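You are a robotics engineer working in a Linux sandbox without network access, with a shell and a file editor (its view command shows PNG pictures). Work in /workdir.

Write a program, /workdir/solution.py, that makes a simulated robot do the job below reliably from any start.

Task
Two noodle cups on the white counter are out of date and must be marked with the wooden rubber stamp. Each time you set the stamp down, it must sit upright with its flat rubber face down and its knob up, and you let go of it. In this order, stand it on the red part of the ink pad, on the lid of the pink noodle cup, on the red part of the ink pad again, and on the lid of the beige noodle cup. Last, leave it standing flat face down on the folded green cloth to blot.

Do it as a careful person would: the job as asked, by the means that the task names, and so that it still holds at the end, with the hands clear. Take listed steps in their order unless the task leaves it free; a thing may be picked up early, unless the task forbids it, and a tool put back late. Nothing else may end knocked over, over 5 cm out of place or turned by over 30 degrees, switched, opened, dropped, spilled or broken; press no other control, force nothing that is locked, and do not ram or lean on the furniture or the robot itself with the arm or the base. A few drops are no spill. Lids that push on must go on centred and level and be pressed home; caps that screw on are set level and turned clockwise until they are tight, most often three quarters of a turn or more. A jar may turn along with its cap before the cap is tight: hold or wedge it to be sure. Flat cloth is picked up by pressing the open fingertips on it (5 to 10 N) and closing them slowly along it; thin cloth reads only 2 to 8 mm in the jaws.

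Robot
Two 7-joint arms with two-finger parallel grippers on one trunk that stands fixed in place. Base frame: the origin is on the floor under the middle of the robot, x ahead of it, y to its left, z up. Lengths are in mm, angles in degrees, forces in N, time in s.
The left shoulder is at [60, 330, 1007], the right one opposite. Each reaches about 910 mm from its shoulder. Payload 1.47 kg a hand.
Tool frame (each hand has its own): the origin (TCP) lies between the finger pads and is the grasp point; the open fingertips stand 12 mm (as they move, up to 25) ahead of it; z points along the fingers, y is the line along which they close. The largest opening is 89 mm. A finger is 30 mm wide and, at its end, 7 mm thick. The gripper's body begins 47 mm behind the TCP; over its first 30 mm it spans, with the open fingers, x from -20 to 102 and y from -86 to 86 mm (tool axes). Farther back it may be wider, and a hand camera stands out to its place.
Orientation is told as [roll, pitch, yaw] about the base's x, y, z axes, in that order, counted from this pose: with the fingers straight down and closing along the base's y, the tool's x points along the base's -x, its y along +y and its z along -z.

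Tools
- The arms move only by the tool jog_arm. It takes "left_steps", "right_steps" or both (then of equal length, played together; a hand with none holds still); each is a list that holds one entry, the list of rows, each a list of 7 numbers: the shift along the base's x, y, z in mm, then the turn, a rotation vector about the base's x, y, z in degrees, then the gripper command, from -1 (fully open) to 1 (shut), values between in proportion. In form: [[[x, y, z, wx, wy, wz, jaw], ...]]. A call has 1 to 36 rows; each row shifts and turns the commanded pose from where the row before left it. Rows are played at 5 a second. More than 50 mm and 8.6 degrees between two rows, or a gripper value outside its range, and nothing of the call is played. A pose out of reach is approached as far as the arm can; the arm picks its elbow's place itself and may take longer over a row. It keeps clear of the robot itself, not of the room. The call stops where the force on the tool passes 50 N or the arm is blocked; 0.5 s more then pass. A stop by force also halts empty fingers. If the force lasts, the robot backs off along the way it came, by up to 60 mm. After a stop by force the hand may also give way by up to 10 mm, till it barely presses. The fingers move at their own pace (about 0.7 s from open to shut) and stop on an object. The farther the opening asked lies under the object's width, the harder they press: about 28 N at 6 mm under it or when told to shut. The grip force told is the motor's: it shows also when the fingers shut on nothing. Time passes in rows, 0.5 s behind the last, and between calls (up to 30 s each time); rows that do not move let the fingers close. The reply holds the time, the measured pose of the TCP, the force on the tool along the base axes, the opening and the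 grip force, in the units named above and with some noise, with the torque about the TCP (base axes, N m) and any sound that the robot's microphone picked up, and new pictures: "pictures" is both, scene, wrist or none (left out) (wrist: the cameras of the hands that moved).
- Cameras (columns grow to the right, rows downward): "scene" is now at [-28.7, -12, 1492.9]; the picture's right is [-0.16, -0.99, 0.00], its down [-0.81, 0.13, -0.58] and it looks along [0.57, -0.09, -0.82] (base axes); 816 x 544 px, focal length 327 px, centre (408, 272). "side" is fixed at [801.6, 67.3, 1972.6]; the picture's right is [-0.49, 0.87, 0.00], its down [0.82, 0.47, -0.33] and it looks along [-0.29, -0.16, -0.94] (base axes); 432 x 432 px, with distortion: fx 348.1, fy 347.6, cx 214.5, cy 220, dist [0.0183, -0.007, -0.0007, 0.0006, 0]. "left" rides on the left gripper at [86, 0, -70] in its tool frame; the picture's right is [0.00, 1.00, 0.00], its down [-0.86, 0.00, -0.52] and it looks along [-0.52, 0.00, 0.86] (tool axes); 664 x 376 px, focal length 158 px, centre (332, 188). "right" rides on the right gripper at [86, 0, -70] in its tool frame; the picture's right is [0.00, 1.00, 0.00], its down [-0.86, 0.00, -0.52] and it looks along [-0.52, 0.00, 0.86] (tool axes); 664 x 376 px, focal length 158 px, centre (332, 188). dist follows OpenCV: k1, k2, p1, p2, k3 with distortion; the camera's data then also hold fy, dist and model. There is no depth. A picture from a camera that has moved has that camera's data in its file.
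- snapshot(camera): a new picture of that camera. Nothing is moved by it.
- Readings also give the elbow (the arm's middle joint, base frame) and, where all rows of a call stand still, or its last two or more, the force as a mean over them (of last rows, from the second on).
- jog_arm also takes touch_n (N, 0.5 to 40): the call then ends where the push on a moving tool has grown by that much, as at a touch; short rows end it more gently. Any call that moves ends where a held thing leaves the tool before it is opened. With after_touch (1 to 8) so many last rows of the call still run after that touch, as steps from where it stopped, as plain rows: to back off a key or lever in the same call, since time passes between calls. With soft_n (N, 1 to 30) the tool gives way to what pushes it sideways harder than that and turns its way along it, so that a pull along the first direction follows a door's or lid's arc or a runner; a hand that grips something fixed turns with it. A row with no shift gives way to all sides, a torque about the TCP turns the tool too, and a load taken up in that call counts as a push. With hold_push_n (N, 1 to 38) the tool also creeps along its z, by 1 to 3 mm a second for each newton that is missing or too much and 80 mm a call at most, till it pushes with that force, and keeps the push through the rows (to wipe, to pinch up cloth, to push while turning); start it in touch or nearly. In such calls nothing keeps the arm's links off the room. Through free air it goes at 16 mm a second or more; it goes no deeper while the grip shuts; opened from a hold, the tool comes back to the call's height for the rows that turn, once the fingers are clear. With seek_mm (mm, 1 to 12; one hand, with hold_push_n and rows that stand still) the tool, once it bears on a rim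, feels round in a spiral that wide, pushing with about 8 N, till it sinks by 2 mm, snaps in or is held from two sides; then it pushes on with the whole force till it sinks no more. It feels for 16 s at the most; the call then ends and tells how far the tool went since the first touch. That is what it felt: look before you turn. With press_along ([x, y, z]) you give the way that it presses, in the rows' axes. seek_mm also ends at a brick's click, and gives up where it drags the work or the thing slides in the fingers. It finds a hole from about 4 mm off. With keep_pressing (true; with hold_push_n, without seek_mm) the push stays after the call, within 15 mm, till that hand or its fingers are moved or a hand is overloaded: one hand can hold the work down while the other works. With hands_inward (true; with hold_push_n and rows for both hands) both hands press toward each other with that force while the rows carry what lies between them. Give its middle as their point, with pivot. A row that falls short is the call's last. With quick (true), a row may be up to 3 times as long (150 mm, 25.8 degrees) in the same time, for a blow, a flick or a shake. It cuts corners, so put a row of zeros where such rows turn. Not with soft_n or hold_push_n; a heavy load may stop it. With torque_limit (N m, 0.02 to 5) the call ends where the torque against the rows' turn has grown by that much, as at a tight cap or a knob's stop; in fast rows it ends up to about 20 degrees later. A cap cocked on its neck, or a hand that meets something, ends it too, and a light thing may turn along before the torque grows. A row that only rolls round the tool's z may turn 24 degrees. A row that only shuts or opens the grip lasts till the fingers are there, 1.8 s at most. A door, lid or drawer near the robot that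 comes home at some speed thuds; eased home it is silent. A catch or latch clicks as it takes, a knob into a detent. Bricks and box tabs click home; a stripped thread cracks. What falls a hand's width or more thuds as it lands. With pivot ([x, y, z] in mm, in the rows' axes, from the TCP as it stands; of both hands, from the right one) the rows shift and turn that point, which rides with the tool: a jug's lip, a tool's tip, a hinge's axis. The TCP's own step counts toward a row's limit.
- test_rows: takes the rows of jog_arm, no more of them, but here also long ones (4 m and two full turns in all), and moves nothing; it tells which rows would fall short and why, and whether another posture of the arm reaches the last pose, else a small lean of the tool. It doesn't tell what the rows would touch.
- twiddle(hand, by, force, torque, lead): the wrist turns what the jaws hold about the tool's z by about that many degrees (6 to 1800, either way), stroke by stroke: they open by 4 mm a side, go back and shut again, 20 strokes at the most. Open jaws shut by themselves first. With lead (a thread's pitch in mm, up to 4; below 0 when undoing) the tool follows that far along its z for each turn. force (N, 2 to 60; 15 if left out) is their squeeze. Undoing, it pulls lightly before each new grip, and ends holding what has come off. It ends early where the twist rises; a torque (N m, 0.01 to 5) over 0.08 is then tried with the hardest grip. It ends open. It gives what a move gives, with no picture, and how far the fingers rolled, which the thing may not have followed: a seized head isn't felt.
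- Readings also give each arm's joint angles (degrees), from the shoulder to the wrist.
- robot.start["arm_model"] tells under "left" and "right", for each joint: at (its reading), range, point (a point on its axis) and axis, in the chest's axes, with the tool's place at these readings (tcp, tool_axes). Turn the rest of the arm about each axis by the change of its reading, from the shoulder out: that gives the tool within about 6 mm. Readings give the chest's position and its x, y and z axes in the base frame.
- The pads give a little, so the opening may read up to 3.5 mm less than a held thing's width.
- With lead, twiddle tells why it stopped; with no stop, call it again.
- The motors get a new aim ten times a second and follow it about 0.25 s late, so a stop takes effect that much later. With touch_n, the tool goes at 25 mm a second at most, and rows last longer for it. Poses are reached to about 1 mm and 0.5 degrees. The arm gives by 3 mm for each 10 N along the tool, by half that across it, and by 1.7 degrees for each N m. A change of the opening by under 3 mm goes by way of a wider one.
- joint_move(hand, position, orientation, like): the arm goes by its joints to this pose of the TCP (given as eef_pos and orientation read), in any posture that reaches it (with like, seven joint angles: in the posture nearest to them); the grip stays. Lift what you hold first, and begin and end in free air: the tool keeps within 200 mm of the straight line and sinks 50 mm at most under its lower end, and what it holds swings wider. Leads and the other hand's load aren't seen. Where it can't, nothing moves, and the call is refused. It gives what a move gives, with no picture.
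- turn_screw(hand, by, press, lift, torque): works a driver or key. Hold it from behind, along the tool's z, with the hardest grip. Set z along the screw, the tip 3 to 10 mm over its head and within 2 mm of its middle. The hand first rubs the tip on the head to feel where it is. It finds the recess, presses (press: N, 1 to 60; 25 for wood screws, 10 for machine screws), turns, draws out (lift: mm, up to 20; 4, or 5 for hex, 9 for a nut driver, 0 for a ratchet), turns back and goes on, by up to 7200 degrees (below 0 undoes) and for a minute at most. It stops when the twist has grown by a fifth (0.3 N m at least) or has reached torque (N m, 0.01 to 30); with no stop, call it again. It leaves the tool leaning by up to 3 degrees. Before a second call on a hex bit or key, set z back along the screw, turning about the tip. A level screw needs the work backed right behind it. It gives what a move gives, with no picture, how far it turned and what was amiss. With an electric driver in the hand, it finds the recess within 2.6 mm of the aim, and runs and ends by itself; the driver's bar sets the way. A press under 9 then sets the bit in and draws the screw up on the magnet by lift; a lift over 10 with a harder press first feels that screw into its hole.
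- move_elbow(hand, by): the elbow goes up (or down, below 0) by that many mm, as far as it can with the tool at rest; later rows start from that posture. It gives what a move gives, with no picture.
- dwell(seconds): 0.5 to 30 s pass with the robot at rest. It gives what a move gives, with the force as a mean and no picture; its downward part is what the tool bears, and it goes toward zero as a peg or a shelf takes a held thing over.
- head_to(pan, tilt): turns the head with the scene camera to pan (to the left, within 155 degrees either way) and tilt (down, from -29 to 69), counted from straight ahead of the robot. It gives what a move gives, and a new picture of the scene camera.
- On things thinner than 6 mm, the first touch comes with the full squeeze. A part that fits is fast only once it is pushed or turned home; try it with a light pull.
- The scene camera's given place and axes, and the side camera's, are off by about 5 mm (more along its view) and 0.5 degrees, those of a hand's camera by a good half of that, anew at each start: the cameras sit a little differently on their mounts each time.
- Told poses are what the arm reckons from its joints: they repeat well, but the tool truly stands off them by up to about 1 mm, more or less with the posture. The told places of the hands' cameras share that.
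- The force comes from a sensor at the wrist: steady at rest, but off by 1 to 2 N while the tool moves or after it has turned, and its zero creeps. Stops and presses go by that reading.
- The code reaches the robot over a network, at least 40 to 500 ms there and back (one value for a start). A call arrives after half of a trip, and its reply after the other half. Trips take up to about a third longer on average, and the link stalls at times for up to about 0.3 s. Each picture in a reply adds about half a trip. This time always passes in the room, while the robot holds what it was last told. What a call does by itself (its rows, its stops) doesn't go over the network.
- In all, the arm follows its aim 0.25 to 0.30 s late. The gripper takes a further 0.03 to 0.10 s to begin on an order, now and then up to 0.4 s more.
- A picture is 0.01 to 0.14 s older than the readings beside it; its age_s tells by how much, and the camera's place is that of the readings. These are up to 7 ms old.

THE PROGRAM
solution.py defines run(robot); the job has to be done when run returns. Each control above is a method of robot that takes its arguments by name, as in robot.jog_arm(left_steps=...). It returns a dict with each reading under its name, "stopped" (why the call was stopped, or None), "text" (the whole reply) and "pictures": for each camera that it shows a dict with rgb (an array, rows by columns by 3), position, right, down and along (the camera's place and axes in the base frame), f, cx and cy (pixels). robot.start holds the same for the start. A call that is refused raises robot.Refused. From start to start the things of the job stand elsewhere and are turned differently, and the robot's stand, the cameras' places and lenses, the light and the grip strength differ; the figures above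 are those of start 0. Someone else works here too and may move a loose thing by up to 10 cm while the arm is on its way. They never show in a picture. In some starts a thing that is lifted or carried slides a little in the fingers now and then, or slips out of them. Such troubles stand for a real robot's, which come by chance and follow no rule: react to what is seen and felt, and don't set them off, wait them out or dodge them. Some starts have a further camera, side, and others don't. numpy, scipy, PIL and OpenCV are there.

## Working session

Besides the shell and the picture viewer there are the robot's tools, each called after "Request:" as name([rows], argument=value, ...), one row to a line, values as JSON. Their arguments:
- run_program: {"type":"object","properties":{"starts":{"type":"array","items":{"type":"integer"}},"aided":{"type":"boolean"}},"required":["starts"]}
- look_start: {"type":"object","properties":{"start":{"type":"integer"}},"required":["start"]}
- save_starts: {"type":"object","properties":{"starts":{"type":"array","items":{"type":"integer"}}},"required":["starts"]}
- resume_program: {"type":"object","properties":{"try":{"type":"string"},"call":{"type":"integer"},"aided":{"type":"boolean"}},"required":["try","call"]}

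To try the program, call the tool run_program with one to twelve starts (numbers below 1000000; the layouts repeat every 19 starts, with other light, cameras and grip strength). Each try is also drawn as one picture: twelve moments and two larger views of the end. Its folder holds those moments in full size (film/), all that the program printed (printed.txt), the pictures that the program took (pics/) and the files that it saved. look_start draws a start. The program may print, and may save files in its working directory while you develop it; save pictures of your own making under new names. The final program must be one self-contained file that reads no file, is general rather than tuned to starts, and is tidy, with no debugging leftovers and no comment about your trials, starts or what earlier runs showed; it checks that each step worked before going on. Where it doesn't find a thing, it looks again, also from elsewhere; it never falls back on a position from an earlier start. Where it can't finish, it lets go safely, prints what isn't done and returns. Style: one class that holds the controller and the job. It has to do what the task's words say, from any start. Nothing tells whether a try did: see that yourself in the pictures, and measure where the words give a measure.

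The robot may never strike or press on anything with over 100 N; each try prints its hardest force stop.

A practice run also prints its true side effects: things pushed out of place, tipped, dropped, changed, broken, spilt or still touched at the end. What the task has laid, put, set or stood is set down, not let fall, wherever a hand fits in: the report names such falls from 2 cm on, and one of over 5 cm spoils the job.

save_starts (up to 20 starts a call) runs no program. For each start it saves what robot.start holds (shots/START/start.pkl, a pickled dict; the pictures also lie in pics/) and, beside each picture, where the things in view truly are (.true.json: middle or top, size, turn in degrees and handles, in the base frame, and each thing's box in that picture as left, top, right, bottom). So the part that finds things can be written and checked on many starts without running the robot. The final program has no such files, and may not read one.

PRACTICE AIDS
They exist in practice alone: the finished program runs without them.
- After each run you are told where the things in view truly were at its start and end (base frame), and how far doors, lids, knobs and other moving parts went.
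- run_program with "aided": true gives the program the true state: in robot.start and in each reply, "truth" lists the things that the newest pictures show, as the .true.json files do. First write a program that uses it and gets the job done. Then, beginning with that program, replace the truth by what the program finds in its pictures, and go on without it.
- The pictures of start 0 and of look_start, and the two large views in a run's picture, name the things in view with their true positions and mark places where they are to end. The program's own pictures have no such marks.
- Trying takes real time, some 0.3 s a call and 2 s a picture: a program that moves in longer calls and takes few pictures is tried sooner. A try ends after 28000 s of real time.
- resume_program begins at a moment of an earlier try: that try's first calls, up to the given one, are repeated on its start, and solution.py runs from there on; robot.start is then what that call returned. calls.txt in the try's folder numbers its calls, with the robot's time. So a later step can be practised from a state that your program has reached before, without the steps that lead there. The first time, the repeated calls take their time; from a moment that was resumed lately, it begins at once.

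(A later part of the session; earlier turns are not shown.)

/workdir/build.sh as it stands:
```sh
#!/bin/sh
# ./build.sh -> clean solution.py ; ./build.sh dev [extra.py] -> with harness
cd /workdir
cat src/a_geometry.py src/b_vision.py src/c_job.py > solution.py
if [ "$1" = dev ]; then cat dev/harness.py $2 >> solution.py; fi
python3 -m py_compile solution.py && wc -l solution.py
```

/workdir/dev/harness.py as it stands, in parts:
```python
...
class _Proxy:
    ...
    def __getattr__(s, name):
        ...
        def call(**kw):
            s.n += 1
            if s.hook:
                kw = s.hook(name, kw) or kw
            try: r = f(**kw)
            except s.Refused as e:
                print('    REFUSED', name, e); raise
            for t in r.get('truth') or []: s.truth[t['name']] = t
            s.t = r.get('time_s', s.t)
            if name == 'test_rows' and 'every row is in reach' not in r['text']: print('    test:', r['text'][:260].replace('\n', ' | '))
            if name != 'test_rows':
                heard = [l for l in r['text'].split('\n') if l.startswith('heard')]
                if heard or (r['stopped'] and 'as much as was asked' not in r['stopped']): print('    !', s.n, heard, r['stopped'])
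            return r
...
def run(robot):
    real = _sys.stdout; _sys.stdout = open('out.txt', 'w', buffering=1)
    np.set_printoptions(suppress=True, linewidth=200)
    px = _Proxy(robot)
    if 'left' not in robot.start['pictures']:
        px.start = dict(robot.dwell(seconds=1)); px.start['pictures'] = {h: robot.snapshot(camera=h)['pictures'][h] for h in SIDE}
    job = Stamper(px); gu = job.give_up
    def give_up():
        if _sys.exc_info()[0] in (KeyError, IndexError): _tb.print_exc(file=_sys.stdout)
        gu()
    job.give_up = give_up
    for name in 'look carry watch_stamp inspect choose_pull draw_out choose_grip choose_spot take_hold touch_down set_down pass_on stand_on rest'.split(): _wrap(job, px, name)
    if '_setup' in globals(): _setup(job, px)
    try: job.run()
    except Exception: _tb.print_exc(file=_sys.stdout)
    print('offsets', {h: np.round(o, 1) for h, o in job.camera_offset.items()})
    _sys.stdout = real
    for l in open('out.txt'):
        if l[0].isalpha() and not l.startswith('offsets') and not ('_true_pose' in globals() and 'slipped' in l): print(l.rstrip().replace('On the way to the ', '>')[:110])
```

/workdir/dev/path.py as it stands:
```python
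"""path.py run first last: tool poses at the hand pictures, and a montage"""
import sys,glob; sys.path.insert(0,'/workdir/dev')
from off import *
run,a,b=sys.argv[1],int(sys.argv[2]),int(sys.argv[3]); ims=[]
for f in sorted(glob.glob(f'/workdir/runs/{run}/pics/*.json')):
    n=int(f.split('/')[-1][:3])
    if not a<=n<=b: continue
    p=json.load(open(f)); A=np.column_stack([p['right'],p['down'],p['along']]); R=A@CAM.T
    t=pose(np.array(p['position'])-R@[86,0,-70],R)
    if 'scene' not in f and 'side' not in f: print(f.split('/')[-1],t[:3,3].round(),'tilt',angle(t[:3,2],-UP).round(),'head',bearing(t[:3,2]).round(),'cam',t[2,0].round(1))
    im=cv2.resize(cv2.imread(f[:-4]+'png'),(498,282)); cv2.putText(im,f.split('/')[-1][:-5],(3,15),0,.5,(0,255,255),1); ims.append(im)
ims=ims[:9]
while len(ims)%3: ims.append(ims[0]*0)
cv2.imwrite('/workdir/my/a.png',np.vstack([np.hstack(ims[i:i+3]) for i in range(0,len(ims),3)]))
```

Request:
run_program(starts=[153,156,157,158,159,160,161,162,163,164,165,166])

```text
start 153: the program ran to its end; ended at 174 s after 145 calls; force stops 0; side effects: none; picture: runs/034_start153/film.png
truly, at the start (base frame, mm): rubber stamp middle [602.0, -30.0, 839.0], turned 119.0 degrees; ink pad top [714.0, -145.0, 814.0], turned -86.0 degrees; prawn noodle cup middle [716.0, 35.0, 856.0], turned -178.0 degrees; mushroom noodle cup middle [736.0, -309.0, 856.0], turned -118.0 degrees; folded cleaning cloth middle [665.0, 257.0, 810.0], turned -153.0 degrees
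truly, at the end (base frame, mm): rubber stamp middle [667.0, 255.0, 859.0], turned 134.0 degrees; ink pad top [714.0, -145.0, 814.0], turned -86.0 degrees; prawn noodle cup middle [716.0, 35.0, 856.0], turned -178.0 degrees; mushroom noodle cup middle [736.0, -309.0, 856.0], turned -118.0 degrees; folded cleaning cloth middle [665.0, 257.0, 810.0], turned -153.0 degrees
truly, parts that move: biscuit price key slides from 0 (shut) to 2 (open) mm: -0 at the start, -0 to -0 on the way, -0 at the end; rusk price key slides from 0 (shut) to 2 (open) mm: -0 at the start, -0 to -0 on the way, -0 at the end; sweets price key slides from 0 (shut) to 2 (open) mm: -0 at the start, -0 to -0 on the way, -0 at the end; left counter drawer slides from 0 (shut) to 380 (open) mm: 0 at the start, 0 to 0 on the way, 0 at the end; shop scale tare button slides from 0 (shut) to 2 (open) mm: -0 at the start, -0 to -0 on the way, -0 at the end; print key slides from 0 (shut) to 2 (open) mm: -0 at the start, -0 to -0 on the way, -0 at the end; printer lid turns from 0 (shut) to 105 (open) degrees: -0 at the start, -0 to -0 on the way, -0 at the end; scan key slides from 0 (shut) to 2 (open) mm: -0 at the start, -0 to -0 on the way, -0 at the end
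Both cups are stamped and the stamp stands on the cloth.

start 156: the program ran to its end; ended at 170 s after 145 calls; force stops 0; side effects: none; picture: runs/034_start156/film.png
truly, at the start (base frame, mm): rubber stamp middle [653.0, 25.0, 839.0], turned 80.0 degrees; ink pad top [659.0, -209.0, 814.0], turned 91.0 degrees; prawn noodle cup middle [760.0, -33.0, 856.0], turned 93.0 degrees; mushroom noodle cup middle [649.0, -354.0, 856.0], turned 82.0 degrees; folded cleaning cloth middle [690.0, 185.0, 810.0], turned -110.0 degrees; ink pad middle [623.0, -210.0, 808.0], turned 91.0 degrees
truly, at the end (base frame, mm): rubber stamp middle [693.0, 185.0, 859.0], turned 127.0 degrees; ink pad top [659.0, -209.0, 814.0], turned 91.0 degrees; prawn noodle cup middle [760.0, -33.0, 856.0], turned 93.0 degrees; mushroom noodle cup middle [649.0, -354.0, 856.0], turned 82.0 degrees; folded cleaning cloth middle [690.0, 185.0, 810.0], turned -110.0 degrees
truly, parts that move: shop scale tare button slides from 0 (shut) to 2 (open) mm: -0 at the start, -0 to -0 on the way, -0 at the end; biscuit price key slides from 0 (shut) to 2 (open) mm: -0 at the start, -0 to -0 on the way, -0 at the end; rusk price key slides from 0 (shut) to 2 (open) mm: -0 at the start, -0 to -0 on the way, -0 at the end; sweets price key slides from 0 (shut) to 2 (open) mm: -0 at the start, -0 to -0 on the way, -0 at the end; print key slides from 0 (shut) to 2 (open) mm: -0 at the start, -0 to -0 on the way, -0 at the end; left counter drawer slides from 0 (shut) to 380 (open) mm: 0 at the start, 0 to 0 on the way, 0 at the end; printer lid turns from 0 (shut) to 105 (open) degrees: -0 at the start, -0 to -0 on the way, -0 at the end; scan key slides from 0 (shut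) to 2 (open) mm: -0 at the start, -0 to -0 on the way, -0 at the end
Both cups are stamped and the stamp stands on the cloth.

start 157: the program ran to its end; ended at 183 s after 147 calls; force stops 0; side effects: none; picture: runs/034_start157/film.png
truly, at the start (base frame, mm): rubber stamp middle [603.0, -12.0, 839.0], turned 124.0 degrees; ink pad top [651.0, -165.0, 814.0], turned 92.0 degrees; prawn noodle cup middle [720.0, 45.0, 856.0], turned -91.0 degrees; mushroom noodle cup middle [597.0, -330.0, 856.0], turned -147.0 degrees; folded cleaning cloth middle [570.0, 333.0, 810.0], turned 136.0 degrees
truly, at the end (base frame, mm): rubber stamp middle [569.0, 331.0, 859.0], turned 128.0 degrees; ink pad top [651.0, -165.0, 814.0], turned 92.0 degrees; prawn noodle cup middle [720.0, 45.0, 856.0], turned -91.0 degrees; mushroom noodle cup middle [597.0, -330.0, 856.0], turned -147.0 degrees; folded cleaning cloth middle [570.0, 333.0, 810.0], turned 136.0 degrees; scan key middle [665.0, 560.0, 829.0], slid to -0.0 (shut 0.0, open 2.0); price checker middle [680.0, 560.0, 814.0], turned -90.0 degrees
truly, parts that move: scan key slides from 0 (shut) to 2 (open) mm: -0 at the start, -0 to -0 on the way, -0 at the end; rusk price key slides from 0 (shut) to 2 (open) mm: -0 at the start, -0 to -0 on the way, -0 at the end; biscuit price key slides from 0 (shut) to 2 (open) mm: -0 at the start, -0 to -0 on the way, -0 at the end; sweets price key slides from 0 (shut) to 2 (open) mm: -0 at the start, -0 to -0 on the way, -0 at the end; print key slides from 0 (shut) to 2 (open) mm: -0 at the start, -0 to -0 on the way, -0 at the end; shop scale tare button slides from 0 (shut) to 2 (open) mm: -0 at the start, -0 to -0 on the way, -0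 at the end; left counter drawer slides from 0 (shut) to 380 (open) mm: 0 at the start, 0 to 0 on the way, 0 at the end; printer lid turns from 0 (shut) to 105 (open) degrees: -0 at the start, -0 to -0 on the way, -0 at the end
Both cups are stamped and the stamp stands on the cloth.

start 158: the program ran to its end; ended at 234 s after 169 calls; force stops 0; side effects: none; picture: runs/034_start158/film.png
truly, at the start (base frame, mm): rubber stamp middle [614.0, -56.0, 839.0], turned 132.0 degrees; ink pad top [543.0, -179.0, 814.0], turned -98.0 degrees; prawn noodle cup middle [769.0, 27.0, 856.0], turned -99.0 degrees; mushroom noodle cup middle [677.0, -355.0, 856.0], turned 110.0 degrees; folded cleaning cloth middle [702.0, 251.0, 810.0], turned 150.0 degrees; ink pad middle [579.0, -184.0, 808.0], turned -98.0 degrees
truly, at the end (base frame, mm): rubber stamp middle [699.0, 249.0, 859.0], turned -170.0 degrees; ink pad top [543.0, -179.0, 814.0], turned -98.0 degrees; prawn noodle cup middle [769.0, 27.0, 856.0], turned -99.0 degrees; mushroom noodle cup middle [677.0, -355.0, 856.0], turned 110.0 degrees; folded cleaning cloth middle [702.0, 251.0, 810.0], turned 150.0 degrees
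truly, parts that move: rusk price key slides from 0 (shut) to 2 (open) mm: -0 at the start, -0 to -0 on the way, -0 at the end; biscuit price key slides from 0 (shut) to 2 (open) mm: -0 at the start, -0 to -0 on the way, -0 at the end; sweets price key slides from 0 (shut) to 2 (open) mm: -0 at the start, -0 to -0 on the way, -0 at the end; print key slides from 0 (shut) to 2 (open) mm: -0 at the start, -0 to -0 on the way, -0 at the end; left counter drawer slides from 0 (shut) to 380 (open) mm: 0 at the start, 0 to 0 on the way, 0 at the end; shop scale tare button slides from 0 (shut) to 2 (open) mm: -0 at the start, -0 to -0 on the way, -0 at the end; printer lid turns from 0 (shut) to 105 (open) degrees: -0 at the start, -0 to -0 on the way, -0 at the end; right counter drawer slides from 0 (shut) to 380 (open) mm: 0 at the start, 0 to 0 on the way, 0 at the end
Both cups are stamped and the stamp stands on the cloth.

start 159: the program ran to its end; ended at 290 s after 204 calls; force stops 0; side effects: none; picture: runs/034_start159/film.png
truly, at the start (base frame, mm): rubber stamp middle [671.0, 10.0, 839.0], turned -109.0 degrees; ink pad top [631.0, -221.0, 814.0], turned 114.0 degrees; prawn noodle cup middle [780.0, 70.0, 856.0], turned -90.0 degrees; mushroom noodle cup middle [736.0, -470.0, 856.0], turned 175.0 degrees; folded cleaning cloth middle [607.0, 326.0, 810.0], turned -16.0 degrees; ink pad middle [598.0, -236.0, 808.0], turned 114.0 degrees
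truly, at the end (base frame, mm): rubber stamp middle [606.0, 326.0, 859.0], turned -40.0 degrees; ink pad top [631.0, -221.0, 814.0], turned 115.0 degrees; prawn noodle cup middle [780.0, 70.0, 856.0], turned -90.0 degrees; mushroom noodle cup middle [736.0, -470.0, 856.0], turned 175.0 degrees; folded cleaning cloth middle [607.0, 326.0, 810.0], turned -16.0 degrees
truly, parts that move: biscuit price key slides from 0 (shut) to 2 (open) mm: -0 at the start, -0 to -0 on the way, -0 at the end; rusk price key slides from 0 (shut) to 2 (open) mm: -0 at the start, -0 to -0 on the way, -0 at the end; sweets price key slides from 0 (shut) to 2 (open) mm: -0 at the start, -0 to -0 on the way, -0 at the end; print key slides from 0 (shut) to 2 (open) mm: -0 at the start, -0 to -0 on the way, -0 at the end; shop scale tare button slides from 0 (shut) to 2 (open) mm: -0 at the start, -0 to -0 on the way, -0 at the end; left counter drawer slides from 0 (shut) to 380 (open) mm: 0 at the start, 0 to 0 on the way, 0 at the end; printer lid turns from 0 (shut) to 105 (open) degrees: -0 at the start, -0 to -0 on the way, -0 at the end; right counter drawer slides from 0 (shut) to 380 (open) mm: 0 at the start, 0 to 0 on the way, 0 at the end
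On the way to the ink pad: the stamp slipped out of the fingers.
Both cups are stamped and the stamp stands on the cloth.

start 160: the program ran to its end; ended at 323 s after 354 calls; force stops 0; side effects: stamp tipped; picture: runs/034_start160/film.png
truly, at the start (base frame, mm): rubber stamp middle [506.0, 108.0, 839.0], turned 38.0 degrees; ink pad top [538.0, -61.0, 814.0], turned -98.0 degrees; prawn noodle cup middle [709.0, 114.0, 856.0], turned -166.0 degrees; mushroom noodle cup middle [600.0, -239.0, 856.0], turned -99.0 degrees; folded cleaning cloth middle [603.0, 396.0, 810.0], turned -105.0 degrees; ink pad middle [574.0, -66.0, 808.0], turned -98.0 degrees
truly, at the end (base frame, mm): rubber stamp middle [690.0, -136.0, 816.0], turned 95.0 degrees; ink pad top [534.0, -60.0, 814.0], turned -100.0 degrees; prawn noodle cup middle [709.0, 114.0, 856.0], turned -166.0 degrees; mushroom noodle cup middle [600.0, -239.0, 856.0], turned -99.0 degrees; folded cleaning cloth middle [603.0, 396.0, 810.0], turned -105.0 degrees; scan key middle [665.0, 610.0, 829.0], slid to -0.0 (shut 0.0, open 2.0)
truly, parts that move: scan key slides from 0 (shut) to 2 (open) mm: -0 at the start, -0 to -0 on the way, -0 at the end; left counter drawer slides from 0 (shut) to 380 (open) mm: 0 at the start, 0 to 0 on the way, 0 at the end; shop scale tare button slides from 0 (shut) to 2 (open) mm: -0 at the start, -0 to -0 on the way, -0 at the end; biscuit price key slides from 0 (shut) to 2 (open) mm: -0 at the start, -0 to -0 on the way, -0 at the end; rusk price key slides from 0 (shut) to 2 (open) mm: -0 at the start, -0 to -0 on the way, -0 at the end; sweets price key slides from 0 (shut) to 2 (open) mm: -0 at the start, -0 to -0 on the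 way, -0 at the end; print key slides from 0 (shut) to 2 (open) mm: -0 at the start, -0 to -0 on the way, -0 at the end; printer lid turns from 0 (shut) to 105 (open) degrees: -0 at the start, -0 to -0 on the way, -0 at the end
On the way to the cloth: the stamp slipped out of the fingers.
On the way to the cloth: no hand could take the stamp where it was.
On the way to the cloth: the stamp cannot be stood up with this grip.
On the way to the cloth: the stamp cannot be stood up with this grip.
On the way to the cloth: the stamp cannot be stood up with this grip.
On the way to the cloth: the stamp cannot be stood up with this grip.
On the way to the cloth: the stamp cannot be stood up with this grip.
On the way to the cloth: the stamp cannot be stood up with this grip.
On the way to the cloth: the stamp cannot be stood up with this grip.
On the way to the cloth: the stamp cannot be stood up with this grip.
On the way to the cloth: the stamp cannot be stood up with this grip.
On the way to the cloth: the stamp cannot be stood up with this grip.
Stopped: the stamp could not be stood on the cloth. Not done: standing the stamp on the cloth

start 161: the program ran to its end; ended at 215 s after 147 calls; force stops 0; side effects: none; picture: runs/034_start161/film.png
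truly, at the start (base frame, mm): rubber stamp middle [635.0, 8.0, 839.0], turned -138.0 degrees; ink pad top [699.0, -164.0, 814.0], turned 79.0 degrees; prawn noodle cup middle [758.0, 39.0, 856.0], turned -176.0 degrees; mushroom noodle cup middle [636.0, -343.0, 856.0], turned -126.0 degrees; folded cleaning cloth middle [690.0, 241.0, 810.0], turned 110.0 degrees
truly, at the end (base frame, mm): rubber stamp middle [689.0, 238.0, 859.0], turned -51.0 degrees; ink pad top [698.0, -164.0, 814.0], turned 79.0 degrees; prawn noodle cup middle [758.0, 39.0, 856.0], turned -176.0 degrees; mushroom noodle cup middle [636.0, -343.0, 856.0], turned -126.0 degrees; folded cleaning cloth middle [690.0, 241.0, 810.0], turned 110.0 degrees
truly, parts that move: left counter drawer slides from 0 (shut) to 380 (open) mm: 0 at the start, 0 to 0 on the way, 0 at the end; shop scale tare button slides from 0 (shut) to 2 (open) mm: -0 at the start, -0 to -0 on the way, -0 at the end; biscuit price key slides from 0 (shut) to 2 (open) mm: -0 at the start, -0 to -0 on the way, -0 at the end; rusk price key slides from 0 (shut) to 2 (open) mm: -0 at the start, -0 to -0 on the way, -0 at the end; sweets price key slides from 0 (shut) to 2 (open) mm: -0 at the start, -0 to -0 on the way, -0 at the end; print key slides from 0 (shut) to 2 (open) mm: -0 at the start, -0 to -0 on the way, -0 at the end; printer lid turns from 0 (shut) to 105 (open) degrees: -0 at the start, -0 to -0 on the way, -0 at the end; scan key slides from 0 (shut) to 2 (open) mm: -0 at the start, -0 to -0 on the way, -0 at the end
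Both cups are stamped and the stamp stands on the cloth.

start 162: the program ran to its end; ended at 288 s after 244 calls; force stops 0; side effects: none; picture: runs/034_start162/film.png
truly, at the start (base frame, mm): rubber stamp middle [717.0, 100.0, 839.0], turned -143.0 degrees; ink pad top [810.0, -94.0, 814.0], turned 83.0 degrees; prawn noodle cup middle [830.0, 70.0, 856.0], turned -90.0 degrees; mushroom noodle cup middle [804.0, -403.0, 856.0], turned 31.0 degrees; folded cleaning cloth middle [766.0, 253.0, 810.0], turned -71.0 degrees
truly, at the end (base frame, mm): rubber stamp middle [743.0, 236.0, 859.0], turned 123.0 degrees; ink pad top [810.0, -94.0, 814.0], turned 83.0 degrees; prawn noodle cup middle [830.0, 70.0, 856.0], turned -90.0 degrees; mushroom noodle cup middle [804.0, -403.0, 856.0], turned 31.0 degrees; folded cleaning cloth middle [766.0, 253.0, 810.0], turned -71.0 degrees
truly, parts that move: shop scale tare button slides from 0 (shut) to 2 (open) mm: -0 at the start, -0 to -0 on the way, -0 at the end; biscuit price key slides from 0 (shut) to 2 (open) mm: -0 at the start, -0 to -0 on the way, -0 at the end; rusk price key slides from 0 (shut) to 2 (open) mm: -0 at the start, -0 to -0 on the way, -0 at the end; sweets price key slides from 0 (shut) to 2 (open) mm: -0 at the start, -0 to -0 on the way, -0 at the end; left counter drawer slides from 0 (shut) to 380 (open) mm: 0 at the start, 0 to 0 on the way, 0 at the end; print key slides from 0 (shut) to 2 (open) mm: -0 at the start, -0 to -0 on the way, -0 at the end; printer lid turns from 0 (shut) to 105 (open) degrees: -0 at the start, -0 to -0 on the way, -0 at the end; scan key slides from 0 (shut) to 2 (open) mm: -0 at the start, -0 to -0 on the way, -0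 at the end
On the way to the ink pad: the stamp slipped out of the fingers.
On the way to the ink pad: the stamp slipped out of the fingers.
On the way to the ink pad: the stamp has shifted in the fingers.
On the way to the beige cup: the beige cup is not seen where it was.
Both cups are stamped and the stamp stands on the cloth.

start 163: the program ran to its end; ended at 180 s after 153 calls; force stops 0; side effects: none; picture: runs/034_start163/film.png
truly, at the start (base frame, mm): rubber stamp middle [637.0, -96.0, 839.0], turned 45.0 degrees; ink pad top [530.0, -179.0, 814.0], turned -178.0 degrees; prawn noodle cup middle [638.0, 61.0, 856.0], turned 49.0 degrees; mushroom noodle cup middle [694.0, -516.0, 856.0], turned -108.0 degrees; folded cleaning cloth middle [662.0, 319.0, 810.0], turned 44.0 degrees; ink pad middle [531.0, -215.0, 808.0], turned -178.0 degrees
truly, at the end (base frame, mm): rubber stamp middle [661.0, 320.0, 859.0], turned -28.0 degrees; ink pad top [530.0, -179.0, 814.0], turned -178.0 degrees; prawn noodle cup middle [638.0, 61.0, 856.0], turned 49.0 degrees; mushroom noodle cup middle [694.0, -516.0, 856.0], turned -108.0 degrees; folded cleaning cloth middle [662.0, 319.0, 810.0], turned 44.0 degrees; scan key middle [665.0, 560.0, 829.0], slid to -0.0 (shut 0.0, open 2.0); price checker middle [680.0, 560.0, 814.0], turned -90.0 degrees
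truly, parts that move: scan key slides from 0 (shut) to 2 (open) mm: -0 at the start, -0 to -0 on the way, -0 at the end; print key slides from 0 (shut) to 2 (open) mm: -0 at the start, -0 to -0 on the way, -0 at the end; sweets price key slides from 0 (shut) to 2 (open) mm: -0 at the start, -0 to -0 on the way, -0 at the end; rusk price key slides from 0 (shut) to 2 (open) mm: -0 at the start, -0 to -0 on the way, -0 at the end; biscuit price key slides from 0 (shut) to 2 (open) mm: -0 at the start, -0 to -0 on the way, -0 at the end; left counter drawer slides from 0 (shut) to 380 (open) mm: 0 at the start, 0 to 0 on the way, 0 at the end; shop scale tare button slides from 0 (shut) to 2 (open) mm: -0 at the start, -0 to -0 on the way, -0 at the end; printer lid turns from 0 (shut) to 105 (open) degrees: -0 at the start, -0 to -0 on the way, -0 at the end
Both cups are stamped and the stamp stands on the cloth.

start 164: the program ran to its end; ended at 210 s after 148 calls; force stops 0; side effects: none; picture: runs/034_start164/film.png
truly, at the start (base frame, mm): rubber stamp middle [514.0, -87.0, 839.0], turned -26.0 degrees; ink pad top [713.0, -78.0, 814.0], turned 68.0 degrees; prawn noodle cup middle [662.0, 111.0, 856.0], turned 7.0 degrees; mushroom noodle cup middle [564.0, -252.0, 856.0], turned 110.0 degrees; folded cleaning cloth middle [564.0, 323.0, 810.0], turned -68.0 degrees
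truly, at the end (base frame, mm): rubber stamp middle [564.0, 323.0, 859.0], turned -56.0 degrees; ink pad top [713.0, -78.0, 814.0], turned 68.0 degrees; prawn noodle cup middle [662.0, 111.0, 856.0], turned 7.0 degrees; mushroom noodle cup middle [564.0, -252.0, 856.0], turned 110.0 degrees; folded cleaning cloth middle [564.0, 323.0, 810.0], turned -68.0 degrees; scan key middle [665.0, 560.0, 829.0], slid to -0.0 (shut 0.0, open 2.0); price checker middle [680.0, 560.0, 814.0], turned -90.0 degrees
truly, parts that move: scan key slides from 0 (shut) to 2 (open) mm: -0 at the start, -0 to -0 on the way, -0 at the end; left counter drawer slides from 0 (shut) to 380 (open) mm: 0 at the start, 0 to 0 on the way, 0 at the end; sweets price key slides from 0 (shut) to 2 (open) mm: -0 at the start, -0 to -0 on the way, -0 at the end; rusk price key slides from 0 (shut) to 2 (open) mm: -0 at the start, -0 to -0 on the way, -0 at the end; print key slides from 0 (shut) to 2 (open) mm: -0 at the start, -0 to -0 on the way, -0 at the end; biscuit price key slides from 0 (shut) to 2 (open) mm: -0 at the start, -0 to -0 on the way, -0 at the end; shop scale tare button slides from 0 (shut) to 2 (open) mm: -0 at the start, -0 to -0 on the way, -0 at the end; printer lid turns from 0 (shut) to 105 (open) degrees: -0 at the start, -0 to -0 on the way, -0 at the end
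Both cups are stamped and the stamp stands on the cloth.

start 165: the program ran to its end; ended at 182 s after 151 calls; force stops 0; side effects: none; picture: runs/034_start165/film.png
truly, at the start (base frame, mm): rubber stamp middle [615.0, 20.0, 839.0], turned -49.0 degrees; ink pad top [629.0, -95.0, 814.0], turned -99.0 degrees; prawn noodle cup middle [771.0, 113.0, 856.0], turned -105.0 degrees; mushroom noodle cup middle [654.0, -453.0, 856.0], turned -94.0 degrees; folded cleaning cloth middle [649.0, 338.0, 810.0], turned 31.0 degrees; ink pad middle [665.0, -100.0, 808.0], turned -99.0 degrees
truly, at the end (base frame, mm): rubber stamp middle [629.0, 317.0, 859.0], turned -41.0 degrees; ink pad top [629.0, -95.0, 814.0], turned -99.0 degrees; prawn noodle cup middle [771.0, 113.0, 856.0], turned -105.0 degrees; mushroom noodle cup middle [654.0, -453.0, 856.0], turned -94.0 degrees; folded cleaning cloth middle [649.0, 338.0, 810.0], turned 31.0 degrees
truly, parts that move: left counter drawer slides from 0 (shut) to 380 (open) mm: 0 at the start, 0 to 0 on the way, 0 at the end; biscuit price key slides from 0 (shut) to 2 (open) mm: -0 at the start, -0 to -0 on the way, -0 at the end; rusk price key slides from 0 (shut) to 2 (open) mm: -0 at the start, -0 to -0 on the way, -0 at the end; sweets price key slides from 0 (shut) to 2 (open) mm: -0 at the start, -0 to -0 on the way, -0 at the end; print key slides from 0 (shut) to 2 (open) mm: -0 at the start, -0 to -0 on the way, -0 at the end; shop scale tare button slides from 0 (shut) to 2 (open) mm: -0 at the start, -0 to -0 on the way, -0 at the end; printer lid turns from 0 (shut) to 105 (open) degrees: -0 at the start, -0 to -0 on the way, -0 at the end; right counter drawer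 slides from 0 (shut) to 380 (open) mm: 0 at the start, 0 to 0 on the way, 0 at the end
Both cups are stamped and the stamp stands on the cloth.

start 166: the program ran to its end; ended at 171 s after 152 calls; force stops 0; side effects: none; picture: runs/034_start166/film.png
truly, at the start (base frame, mm): rubber stamp middle [565.0, 111.0, 839.0], turned 84.0 degrees; ink pad top [549.0, -21.0, 814.0], turned -145.0 degrees; prawn noodle cup middle [703.0, 145.0, 856.0], turned -166.0 degrees; mushroom noodle cup middle [593.0, -437.0, 856.0], turned -8.0 degrees; folded cleaning cloth middle [555.0, 384.0, 810.0], turned 40.0 degrees; ink pad middle [570.0, -51.0, 808.0], turned -145.0 degrees
truly, at the end (base frame, mm): rubber stamp middle [552.0, 385.0, 859.0], turned 114.0 degrees; ink pad top [549.0, -21.0, 814.0], turned -145.0 degrees; prawn noodle cup middle [703.0, 145.0, 856.0], turned -166.0 degrees; mushroom noodle cup middle [593.0, -437.0, 856.0], turned -8.0 degrees; folded cleaning cloth middle [555.0, 384.0, 810.0], turned 40.0 degrees; scan key middle [665.0, 610.0, 829.0], slid to -0.0 (shut 0.0, open 2.0)
truly, parts that move: scan key slides from 0 (shut) to 2 (open) mm: -0 at the start, -0 to -0 on the way, -0 at the end; biscuit price key slides from 0 (shut) to 2 (open) mm: -0 at the start, -0 to -0 on the way, -0 at the end; rusk price key slides from 0 (shut) to 2 (open) mm: -0 at the start, -0 to -0 on the way, -0 at the end; sweets price key slides from 0 (shut) to 2 (open) mm: -0 at the start, -0 to -0 on the way, -0 at the end; shop scale tare button slides from 0 (shut) to 2 (open) mm: -0 at the start, -0 to -0 on the way, -0 at the end; print key slides from 0 (shut) to 2 (open) mm: -0 at the start, -0 to -0 on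 the way, -0 at the end; left counter drawer slides from 0 (shut) to 380 (open) mm: 0 at the start, 0 to 0 on the way, 0 at the end; printer lid turns from 0 (shut) to 105 (open) degrees: -0 at the start, -0 to -0 on the way, -0 at the end
Both cups are stamped and the stamp stands on the cloth.
```

```bash
cd /workdir && cmp solution.py my/solution_034.py; cd dev; awk '{print $1,$4}' ../runs/034_start160/calls.txt | sed -n 125,354p | tr '\n' ' ' | sed 's/snapshot/S/g; s/test_rows/T/g; s/jog_arm/J/g'; echo; python3 path.py 034_start160 150 400; cat harness.py
```

```text
125 S 126 T 127 T 128 S 129 J 130 S 131 J 132 dwell 133 J 134 J 135 S 136 J 137 joint_move 138 S 139 T 140 J 141 S 142 T 143 J 144 S 145 T 146 J 147 S 148 T 149 J 150 S 151 J 152 joint_move 153 T 154 J 155 J 156 J 157 J 158 J 159 J 160 J 161 J 162 joint_move 163 S 164 T 165 J 166 S 167 T 168 J 169 S 170 T 171 J 172 S 173 T 174 J 175 S 176 T 177 J 178 J 179 S 180 J 181 J 182 S 183 J 184 J 185 J 186 S 187 T 188 T 189 T 190 T 191 T 192 T 193 T 194 T 195 T 196 T 197 T 198 T 199 T 200 T 201 T 202 T 203 J 204 T 205 T 206 T 207 T 208 T 209 T 210 T 211 T 212 T 213 T 214 T 215 T 216 T 217 T 218 T 219 T 220 T 221 T 222 T 223 T 224 T 225 T 226 T 227 T 228 T 229 T 230 T 231 T 232 T 233 T 234 T 235 T 236 T 237 T 238 T 239 T 240 T 241 T 242 T 243 T 244 T 245 T 246 T 247 T 248 T 249 T 250 T 251 T 252 T 253 T 254 T 255 T 256 T 257 T 258 T 259 T 260 T 261 T 262 T 263 T 264 T 265 T 266 T 267 T 268 T 269 T 270 T 271 T 272 T 273 T 274 T 275 T 276 T 277 T 278 T 279 T 280 T 281 T 282 T 283 T 284 T 285 T 286 T 287 T 288 T 289 T 290 T 291 T 292 T 293 T 294 T 295 T 296 T 297 T 298 T 299 T 300 T 301 T 302 T 303 T 304 T 305 T 306 T 307 T 308 T 309 T 310 T 311 T 312 T 313 T 314 T 315 T 316 T 317 T 318 T 319 T 320 T 321 T 322 T 323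 T 324 T 325 T 326 T 327 T 328 T 329 T 330 T 331 T 332 T 333 T 334 T 335 T 336 T 337 T 338 T 339 T 340 T 341 T 342 T 343 T 344 T 345 T 346 T 347 T 348 J 349 J 350 J 351 J 352 J 353 J 354 joint_move 
150_left.json [ 673. -103. 1000.] tilt 36.0 head -37.0 cam 0.6
156_left.json [ 699.  -44. 1031.] tilt 36.0 head -32.0 cam 0.6
163_right.json [ 539. -123. 1044.] tilt 30.0 head 23.0 cam 0.5
166_right.json [ 564.  -58. 1061.] tilt 18.0 head 24.0 cam 0.3
169_right.json [ 607. -109.  915.] tilt 30.0 head 22.0 cam 0.5
173_right.json [608. -54. 919.] tilt 18.0 head 23.0 cam 0.3
192_right.json [ 602. -157. 1036.] tilt 30.0 head 17.0 cam 0.5
195_right.json [ 632.  -95. 1052.] tilt 18.0 head 19.0 cam 0.3
198_right.json [ 668. -143.  915.] tilt 30.0 head 17.0 cam 0.5
201_right.json [ 704. -183.  920.] tilt 18.0 head 16.0 cam 0.3
206_right.json [ 712. -133.  869.] tilt 0.0 head 154.0 cam -0.0
209_right.json [ 711. -133.  828.] tilt 0.0 head 160.0 cam -0.0


# ---- development harness (never part of the final file)
import sys as _sys, time as _time, pickle as _pickle, traceback as _tb
class _Proxy:
    def __init__(s, robot):
        s.r = robot; s.start = robot.start; s.Refused = robot.Refused; s.truth = {}; s.n = 0; s.t = 0; s.hook = None; s.log = []
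    def __getattr__(s, name):
        f = getattr(s.r, name)
        def call(**kw):
            s.n += 1
            if s.hook:
                kw = s.hook(name, kw) or kw
            try: r = f(**kw)
            except s.Refused as e:
                print('    REFUSED', name, e); raise
            for t in r.get('truth') or []: s.truth[t['name']] = t
            s.t = r.get('time_s', s.t)
            if name == 'test_rows' and 'every row is in reach' not in r['text']: print('    test:', r['text'][:260].replace('\n', ' | '))
            if name != 'test_rows':
                heard = [l for l in r['text'].split('\n') if l.startswith('heard')]
                if heard or (r['stopped'] and 'as much as was asked' not in r['stopped']): print('    !', s.n, heard, r['stopped'])
            return r
        return call
_N = {'ink pad': 'ink pad', 'pink cup': 'prawn noodle cup', 'beige cup': 'mushroom noodle cup', 'cloth': 'folded cleaning cloth'}
def _wrap(job, px, name):
    f = getattr(job, name)
    def g(*a, **k):
        c = _time.process_time(); n0 = px.n
        r = f(*a, **k)
        args = [x for x in a if isinstance(x, str)]; extra = ''
        if name == 'choose_pull': extra = f'{r[0]} tilt {angle(r[1][:3,2],-UP):.0f} head {bearing(r[1][:3,2]):.0f} at {np.round(r[1][:3,3])} pull {np.round(r[2])}'
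        elif name == 'choose_grip' and r:
            t = job.stamp @ r[2]; extra = f'{r[0]} {r[1]} tilt {angle(t[:3,2],-UP):.0f} head {bearing(t[:3,2]):.0f} strain {strain(r[0],t):.1f} cam {t[2,0]:.1f}'
        elif name == 'look':
            extra = ' '.join(x[:4] for x in sorted(r['seen']))
            for n, tn in _N.items():
                t = px.truth.get(tn)
                if t and n in r['seen'] and (n != 'ink pad' or 'top' in t):
                    e = norm(job.things[n][:2, 3] - t.get('top', t.get('centre'))[:2])
                    if e > 8: extra += f' ERR {n} {e:.0f}'
        elif name in ('inspect', 'set_down', 'pass_on'): extra = str(r)
        elif name == 'choose_spot': extra = 'None' if r is None else str(np.round(r[:2, 3]))
        if name in ('look', 'watch_stamp', 'inspect', 'take_hold', 'touch_down'):
            S = job.tool(job.holder) @ job.held if job.holder else job.stamp
            t = px.truth.get('rubber stamp')
            if S is not None and (name != 'look' or job.holder):
                k = apply(S, HOLD['knob'][None])[0]
                extra += f' | knob {np.round(k)} tilt {angle(S[:3,2],UP):.0f} yaw {bearing(S[:,0]):.0f}'
                if t and 'handles' in t and name != 'touch_down': extra += f" err {np.round(k-t['handles'][0])} true tilt {t['tilt']} yaw {t['yaw']}"
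        if name in ('take_hold', 'touch_down'):
            h = a[0]; extra += f" w {job.width(h)} F {job.readings[h+'_wrist_force']} j {np.round(job.readings[h+'_joint angles'])}"
        print(f'{px.t:6.1f} #{px.n} {name} {args} {extra} cpu {_time.process_time()-c:.1f}')
        return r
    setattr(job, name, g)
_fit_stamp = fit_stamp
def run(robot):
    real = _sys.stdout; _sys.stdout = open('out.txt', 'w', buffering=1)
    np.set_printoptions(suppress=True, linewidth=200)
    px = _Proxy(robot)
    if 'left' not in robot.start['pictures']:
        px.start = dict(robot.dwell(seconds=1)); px.start['pictures'] = {h: robot.snapshot(camera=h)['pictures'][h] for h in SIDE}
    job = Stamper(px); gu = job.give_up
    def give_up():
        if _sys.exc_info()[0] in (KeyError, IndexError): _tb.print_exc(file=_sys.stdout)
        gu()
    job.give_up = give_up
    for name in 'look carry watch_stamp inspect choose_pull draw_out choose_grip choose_spot take_hold touch_down set_down pass_on stand_on rest'.split(): _wrap(job, px, name)
    if '_setup' in globals(): _setup(job, px)
    try: job.run()
    except Exception: _tb.print_exc(file=_sys.stdout)
    print('offsets', {h: np.round(o, 1) for h, o in job.camera_offset.items()})
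    _sys.stdout = real
    for l in open('out.txt'):
        if l[0].isalpha() and not l.startswith('offsets') and not ('_true_pose' in globals() and 'slipped' in l): print(l.rstrip().replace('On the way to the ', '>')[:110])
```

View /workdir/runs/034_start160/film.png

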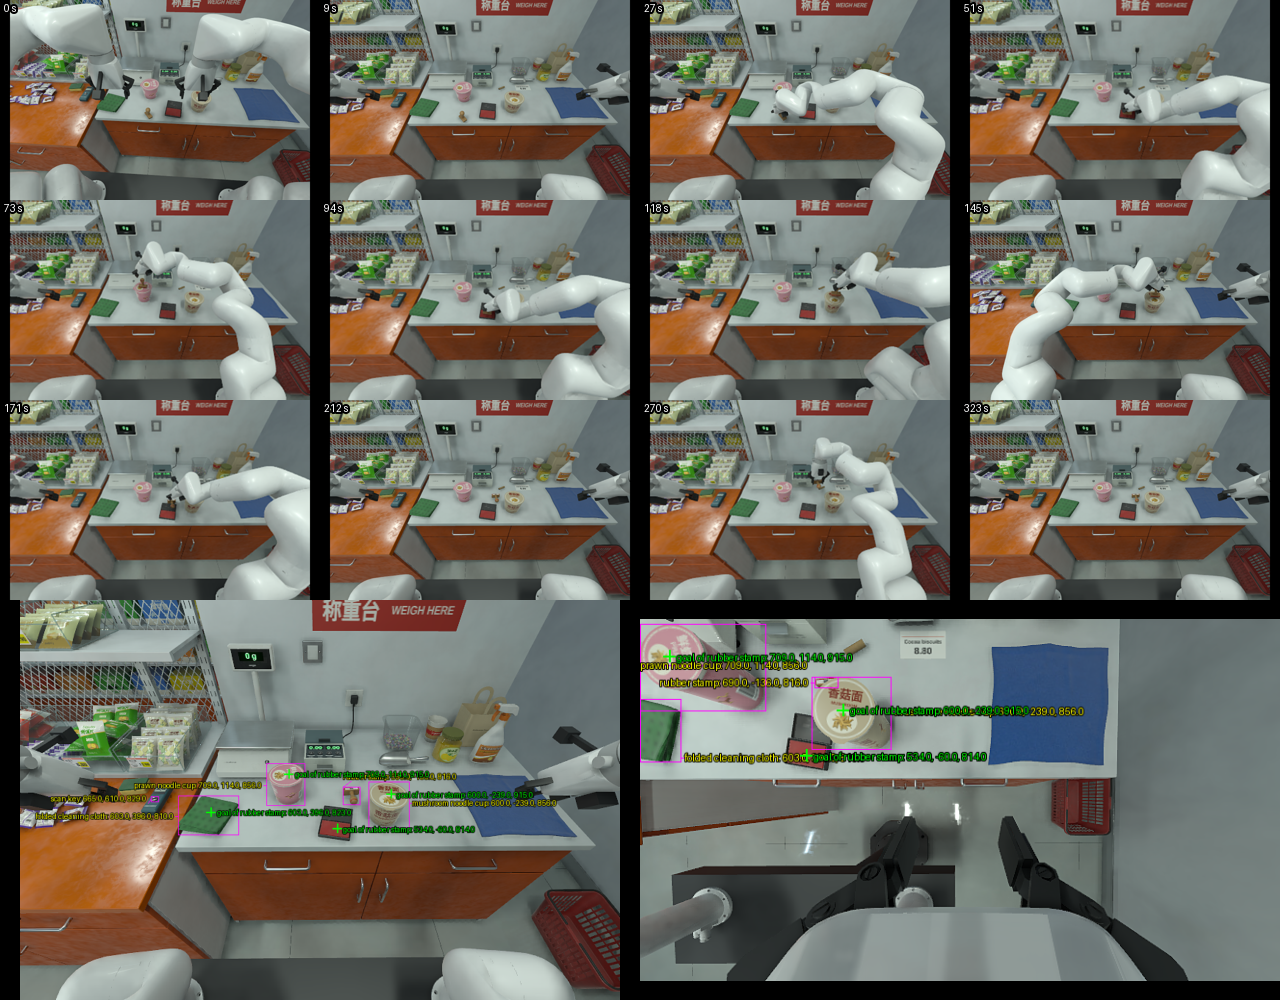

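```bash
cd /workdir && cat dev/x_drop.py; cat > dev/x_last.py <<'E'

def _setup(job, px):
    f = job.stand_on
    job.stand_on = lambda target: target == 'cloth' and f(target)
    g = job.pass_on
    def pass_on(target):
        _pickle.dump(dict(things=job.things, holder=job.holder, part=job.part, held=job.held, readings={k: v for k, v in job.readings.items() if k != 'pictures'}, offs=job.camera_offset, stamp=None), open('state.pkl', 'wb'))
        return g(target)
    job.pass_on = pass_on
    globals()['ROUNDS_PER_STEP'] = 2
E
./build.sh dev dev/x_last.py
```

```text
# practice drill: drops are injected on carries; every look is logged with the truth
import os as _os
def _true_pose(t):
    c = np.array(t['centre']); z = unit(np.array(t['handles'][0]) - c); best = None
    if t['tilt'] < 2: return pose(c - [0, 0, 39], turn(z=t['yaw']))
    u = unit(np.cross(z, UP + [1e-3, 0, 0])); v = np.cross(z, u)
    for a in np.radians(np.arange(0, 360, 3)):
        x = u * np.cos(a) + v * np.sin(a); R = np.column_stack([x, np.cross(z, x), z]); P = pose(c - 39 * z, R)
        zs = apply(P, STAMP_POINTS)[:, 2]
        e = abs(zs.min() - t['foot_top_z'][0]) + abs(zs.max() - t['foot_top_z'][1]) + .3 * abs((bearing(x) - t['yaw'] + 180) % 360 - 180)
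        if best is None or e < best[0]: best = e, P
    return best[1]
def _setup(job, px, DROPS=4):
    globals()['STEPS'] = STEPS * 2 if DROPS else STEPS[:1]
    rng = np.random.default_rng(int(abs(job.readings['right_eef_pos'][0]) * 10) + SEED)
    st = {'n': 0, 'armed': False}; log = []
    def hook(name, kw):
        if name != 'jog_arm' or not job.holder or not st['armed'] or 'touch_n' in kw: return
        key = job.holder + '_steps'
        if key not in kw: return
        rows = kw[key][0]
        for i in range(len(rows) - 1):
            st['left'] -= 1
            if st['left'] <= 0:
                jaw = 1 - 2 * (WIDTH[job.part] + 12) / 89
                rows = rows[:i] + [r[:6] + [jaw] for r in (rows[i:i + 2])] + [[0] * 6 + [jaw]] + [[0] * 6 + [1]] * 4
                st['armed'] = False; st['n'] += 1; st['gap'] = 1
                print(f'DROP {st["n"]} near', np.round(job.tool(job.holder)[:3, 3] + np.sum(rows, 0)[:3]), 'call', px.n)
                return {key: [rows]}
    px.hook = hook
    th = job.take_hold
    def take_hold(hand, part, stamp):
        th(hand, part, stamp)
        if stamp[2, 2] > .95 and st['n'] < DROPS and not st['armed'] and not st.get('gap'):
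            st['armed'] = True; st['left'] = rng.integers(6, 26)
    job.take_hold = take_hold
    so = job.stand_on
    def stand_on(t): so(t); st['gap'] = 0; st['armed'] = False
    job.stand_on = stand_on
    cg = job.choose_grip
    def choose_grip(t):
        r = cg(t); st['stuck'] = 0 if r else st.get('stuck', 0) + 1
        if st['stuck'] > STUCK: raise LookupError('drill: stuck')
        return r
    job.choose_grip = choose_grip
    lk = job.look
    def look(camera):
        keep = {}
        snap = px.r.snapshot
        class R:
            def __getattr__(s, n): return getattr(px, n)
            def snapshot(s, camera):
                r = px.snapshot(camera=camera); keep.update(r['pictures'][camera]); return r
        before = dict(things=dict(job.things), stamp=job.stamp, holder=job.holder, part=job.part, held=job.held, offs=dict(job.camera_offset),
                      readings={k: v for k, v in job.readings.items() if k not in ('pictures', 'text', 'truth')})
        job.robot = R(); v = lk(camera); job.robot = px
        keep['rgb'] = cv2.imencode('.png', keep['rgb'])[1]
        log.append(dict(before, n=px.n, camera=camera, pic=keep, truth=dict(px.truth), by=[f.name for f in _tb.extract_stack()][-6:]))
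        return v
    job.look = look
    fs = job.find_stamp
    def find_stamp():
        try: fs()
        except LookupError:
            t = px.truth['rubber stamp']; print('MISSED', t['centre'], t['tilt'], px.n)
            if t['centre'][2] < 790: raise
            job.stamp = _true_pose(t); return
        t = px.truth['rubber stamp']; P = _true_pose(t)
        print('FOUND' if st['n'] else ' found', t['centre'], 'tilt', t['tilt'], 'err', np.round(apply(job.stamp, HOLD['knob'][None])[0] - t['handles'][0]), 'axis err', round(angle(P[:3, 2], job.stamp[:3, 2])), 'est tilt', round(angle(job.stamp[:3, 2], UP)))
    job.find_stamp = find_stamp
    rn = job.run
    def run():
        try: rn()
        finally: _pickle.dump(log, open('looks.pkl', 'wb'))
    job.run = run
SEED = 1; STUCK = 4
1432 solution.py
```

Request:
resume_program(try="034_start160", call=162, aided=true)

```text
start 160: the program ran to its end; ended at 312 s after 73 calls; force stops 0; side effects: none; picture: runs/035_start160/film.png
truly, at the start (base frame, mm): rubber stamp middle [506.0, 108.0, 839.0], turned 38.0 degrees; ink pad top [538.0, -61.0, 814.0], turned -98.0 degrees; prawn noodle cup middle [709.0, 114.0, 856.0], turned -166.0 degrees; mushroom noodle cup middle [600.0, -239.0, 856.0], turned -99.0 degrees; folded cleaning cloth middle [603.0, 396.0, 810.0], turned -105.0 degrees; ink pad middle [574.0, -66.0, 808.0], turned -98.0 degrees
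truly, at the end (base frame, mm): rubber stamp middle [609.0, 394.0, 859.0], turned 20.0 degrees; ink pad top [534.0, -60.0, 814.0], turned -100.0 degrees; prawn noodle cup middle [709.0, 114.0, 856.0], turned -166.0 degrees; mushroom noodle cup middle [600.0, -239.0, 856.0], turned -99.0 degrees; folded cleaning cloth middle [603.0, 396.0, 810.0], turned -105.0 degrees; scan key middle [665.0, 610.0, 829.0], slid to -0.0 (shut 0.0, open 2.0)
truly, parts that move: scan key slides from 0 (shut) to 2 (open) mm: -0 at the start, -0 to -0 on the way, -0 at the end; left counter drawer slides from 0 (shut) to 380 (open) mm: 0 at the start, 0 to 0 on the way, 0 at the end; shop scale tare button slides from 0 (shut) to 2 (open) mm: -0 at the start, -0 to -0 on the way, -0 at the end; biscuit price key slides from 0 (shut) to 2 (open) mm: -0 at the start, -0 to -0 on the way, -0 at the end; rusk price key slides from 0 (shut) to 2 (open) mm: -0 at the start, -0 to -0 on the way, -0 at the end; sweets price key slides from 0 (shut) to 2 (open) mm: -0 at the start, -0 to -0 on the way, -0 at the end; print key slides from 0 (shut) to 2 (open) mm: -0 at the start, -0 to -0 on the way, -0 at the end; printer lid turns from 0 (shut) to 105 (open) degrees: -0 at the start, -0 to -0 on the way, -0 at the end
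>cloth: the right hand did not reach its aim.
Stopped: the stamp could not be stood on the cloth. Not done: standing the stamp on the cloth
```

```bash
cd /workdir && cut -c1-260 runs/035_start160/out.txt
```

```text
 215.8 #2 rest ['left']  cpu 0.0
 218.0 #5 rest ['right']  cpu 0.0
 219.3 #8 look ['scene'] beig clot ink  pink ERR pink cup 10 ERR cloth 9 cpu 0.2
 219.3 #9 look ['scene'] beig clot ink  pink ERR pink cup 10 ERR cloth 9 cpu 0.1
 224.5 #12 look ['right'] beig ink  pink cpu 0.1
 226.1 #15 look ['right'] beig ink  pink cpu 0.1
 229.3 #18 look ['right'] pink cpu 0.1
 230.9 #21 look ['right'] ink  cpu 0.1
 230.9 #21 inspect [] True | knob [ 669. -138.  816.] tilt 90 yaw -85 err [1. 0. 0.] true tilt 89 yaw 95.0 cpu 2.8
 230.9 #22 choose_grip ['cloth'] right ends tilt 0 head -85 strain inf cam -0.0 cpu 6.2
 241.5 #25 look ['right'] ink  cpu 0.1
 241.5 #25 watch_stamp ['right']  | knob [ 668. -137.  816.] tilt 90 yaw -85 err [0. 1. 0.] true tilt 89 yaw 95.0 cpu 0.2
 245.4 #28 look ['right']  cpu 0.1
 245.4 #28 watch_stamp ['right']  | knob [ 668. -138.  816.] tilt 90 yaw -85 err [0. 0. 0.] true tilt 89 yaw 95.0 cpu 0.2
 248.6 #30 take_hold ['right', 'ends']  | knob [ 668. -137.  816.] tilt 90 yaw -85 err [ 0.  1. -0.] true tilt 89 yaw 95.0 w 62.0 F [0.4, 0.0, -0.2] j [14. 51.  5. 64. -4. 65. 14.] cpu 0.0
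 249.8 #32 look ['scene'] beig clot ink  pink ERR cloth 9 | knob [ 669. -138.  836.] tilt 90 yaw -85 err [1. 0. 0.] true tilt 89 yaw 95.0 cpu 0.1
 249.8 #32 choose_spot ['cloth'] None cpu 0.0
 249.8 #32 set_down ['cloth'] False cpu 0.0
On the way to the cloth: the right hand did not reach its aim.
 255.3 #34 choose_spot ['cloth'] None cpu 0.0
 255.3 #34 set_down ['cloth'] False cpu 0.0
 268.8 #40 look ['right'] pink | knob [ 603.  -96. 1042.] tilt 35 yaw 171 err [-0. -0. -0.] true tilt 34 yaw -9.0 cpu 0.2
 268.8 #41 look ['left'] beig ink  pink | knob [ 603.  -96. 1042.] tilt 35 yaw 171 err [-0. -0. -0.] true tilt 34 yaw -9.0 cpu 0.1
 275.1 #44 take_hold ['left', 'knob']  | knob [ 602.  -95. 1043.] tilt 35 yaw 172 err [-1.  1.  1.] true tilt 34 yaw -9.0 w 31.2 F [0.1, 0.5, -0.2] j [ 38.  14.   4. 110.  46.   5. -29.] cpu 0.0
 283.9 #48 rest ['right']  cpu 0.0
 283.9 #48 pass_on ['cloth'] True cpu 3.0
 283.9 #49 choose_spot ['cloth'] [0. 0.] cpu 0.0
 283.9 #51 look ['left'] beig ink  pink | knob [ 602.  -95. 1042.] tilt 35 yaw 172 err [-1.  1.  1.] true tilt 34 yaw -9.0 cpu 0.2
 288.8 #53 look ['left'] beig pink | knob [675.  36. 998.] tilt 15 yaw 176 err [-1.  1. -1.] true tilt 15 yaw -4.0 cpu 0.3
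 291.5 #55 look ['left'] clot ink  pink | knob [698. 187. 997.] tilt 5 yaw -174 err [-1.  1. -1.] true tilt 5 yaw 5.0 cpu 0.2
 294.6 #57 look ['left'] clot pink | knob [639. 339. 901.] tilt 7 yaw -163 err [-1.  1. -1.] true tilt 7 yaw 17.0 cpu 0.2
 297.3 #58 carry []  cpu 1.0
 297.3 #59 look ['left'] clot | knob [598. 404. 905.] tilt 11 yaw -158 err [-2.  1. -1.] true tilt 11 yaw 21.0 cpu 0.3
 298.9 #61 look ['left'] clot pink | knob [608. 395. 899.] tilt 0 yaw -159 err [-1.  1. -1.] true tilt 0 yaw 20.0 cpu 0.2
 303.4 #63 touch_down ['left']  | knob [607. 395. 880.] tilt 0 yaw -159 w 30.8 F [0.0, -0.3, 0.1] j [ 20.   9. -26. 131.  41.  16. -33.] cpu 0.0
 303.4 #64 look ['left'] clot pink | knob [607. 395. 880.] tilt 0 yaw -159 err [-2.  1. -1.] true tilt 0 yaw 20.0 cpu 0.2
 306.7 #67 look ['left'] clot pink cpu 0.2
 306.7 #67 watch_stamp ['left']  | knob [608. 394. 881.] tilt 0 yaw -160 err [-1.  0.  0.] true tilt 0 yaw 20.0 cpu 0.3
 306.7 #67 set_down ['cloth'] True cpu 2.0
 312.3 #70 rest ['left']  cpu 0.0
Stopped: the stamp could not be stood on the cloth. Not done: standing the stamp on the cloth
offsets {'left': array([-0.4, -1.4, -2. ]), 'right': array([-2.5,  1.5, -3.8])}
```

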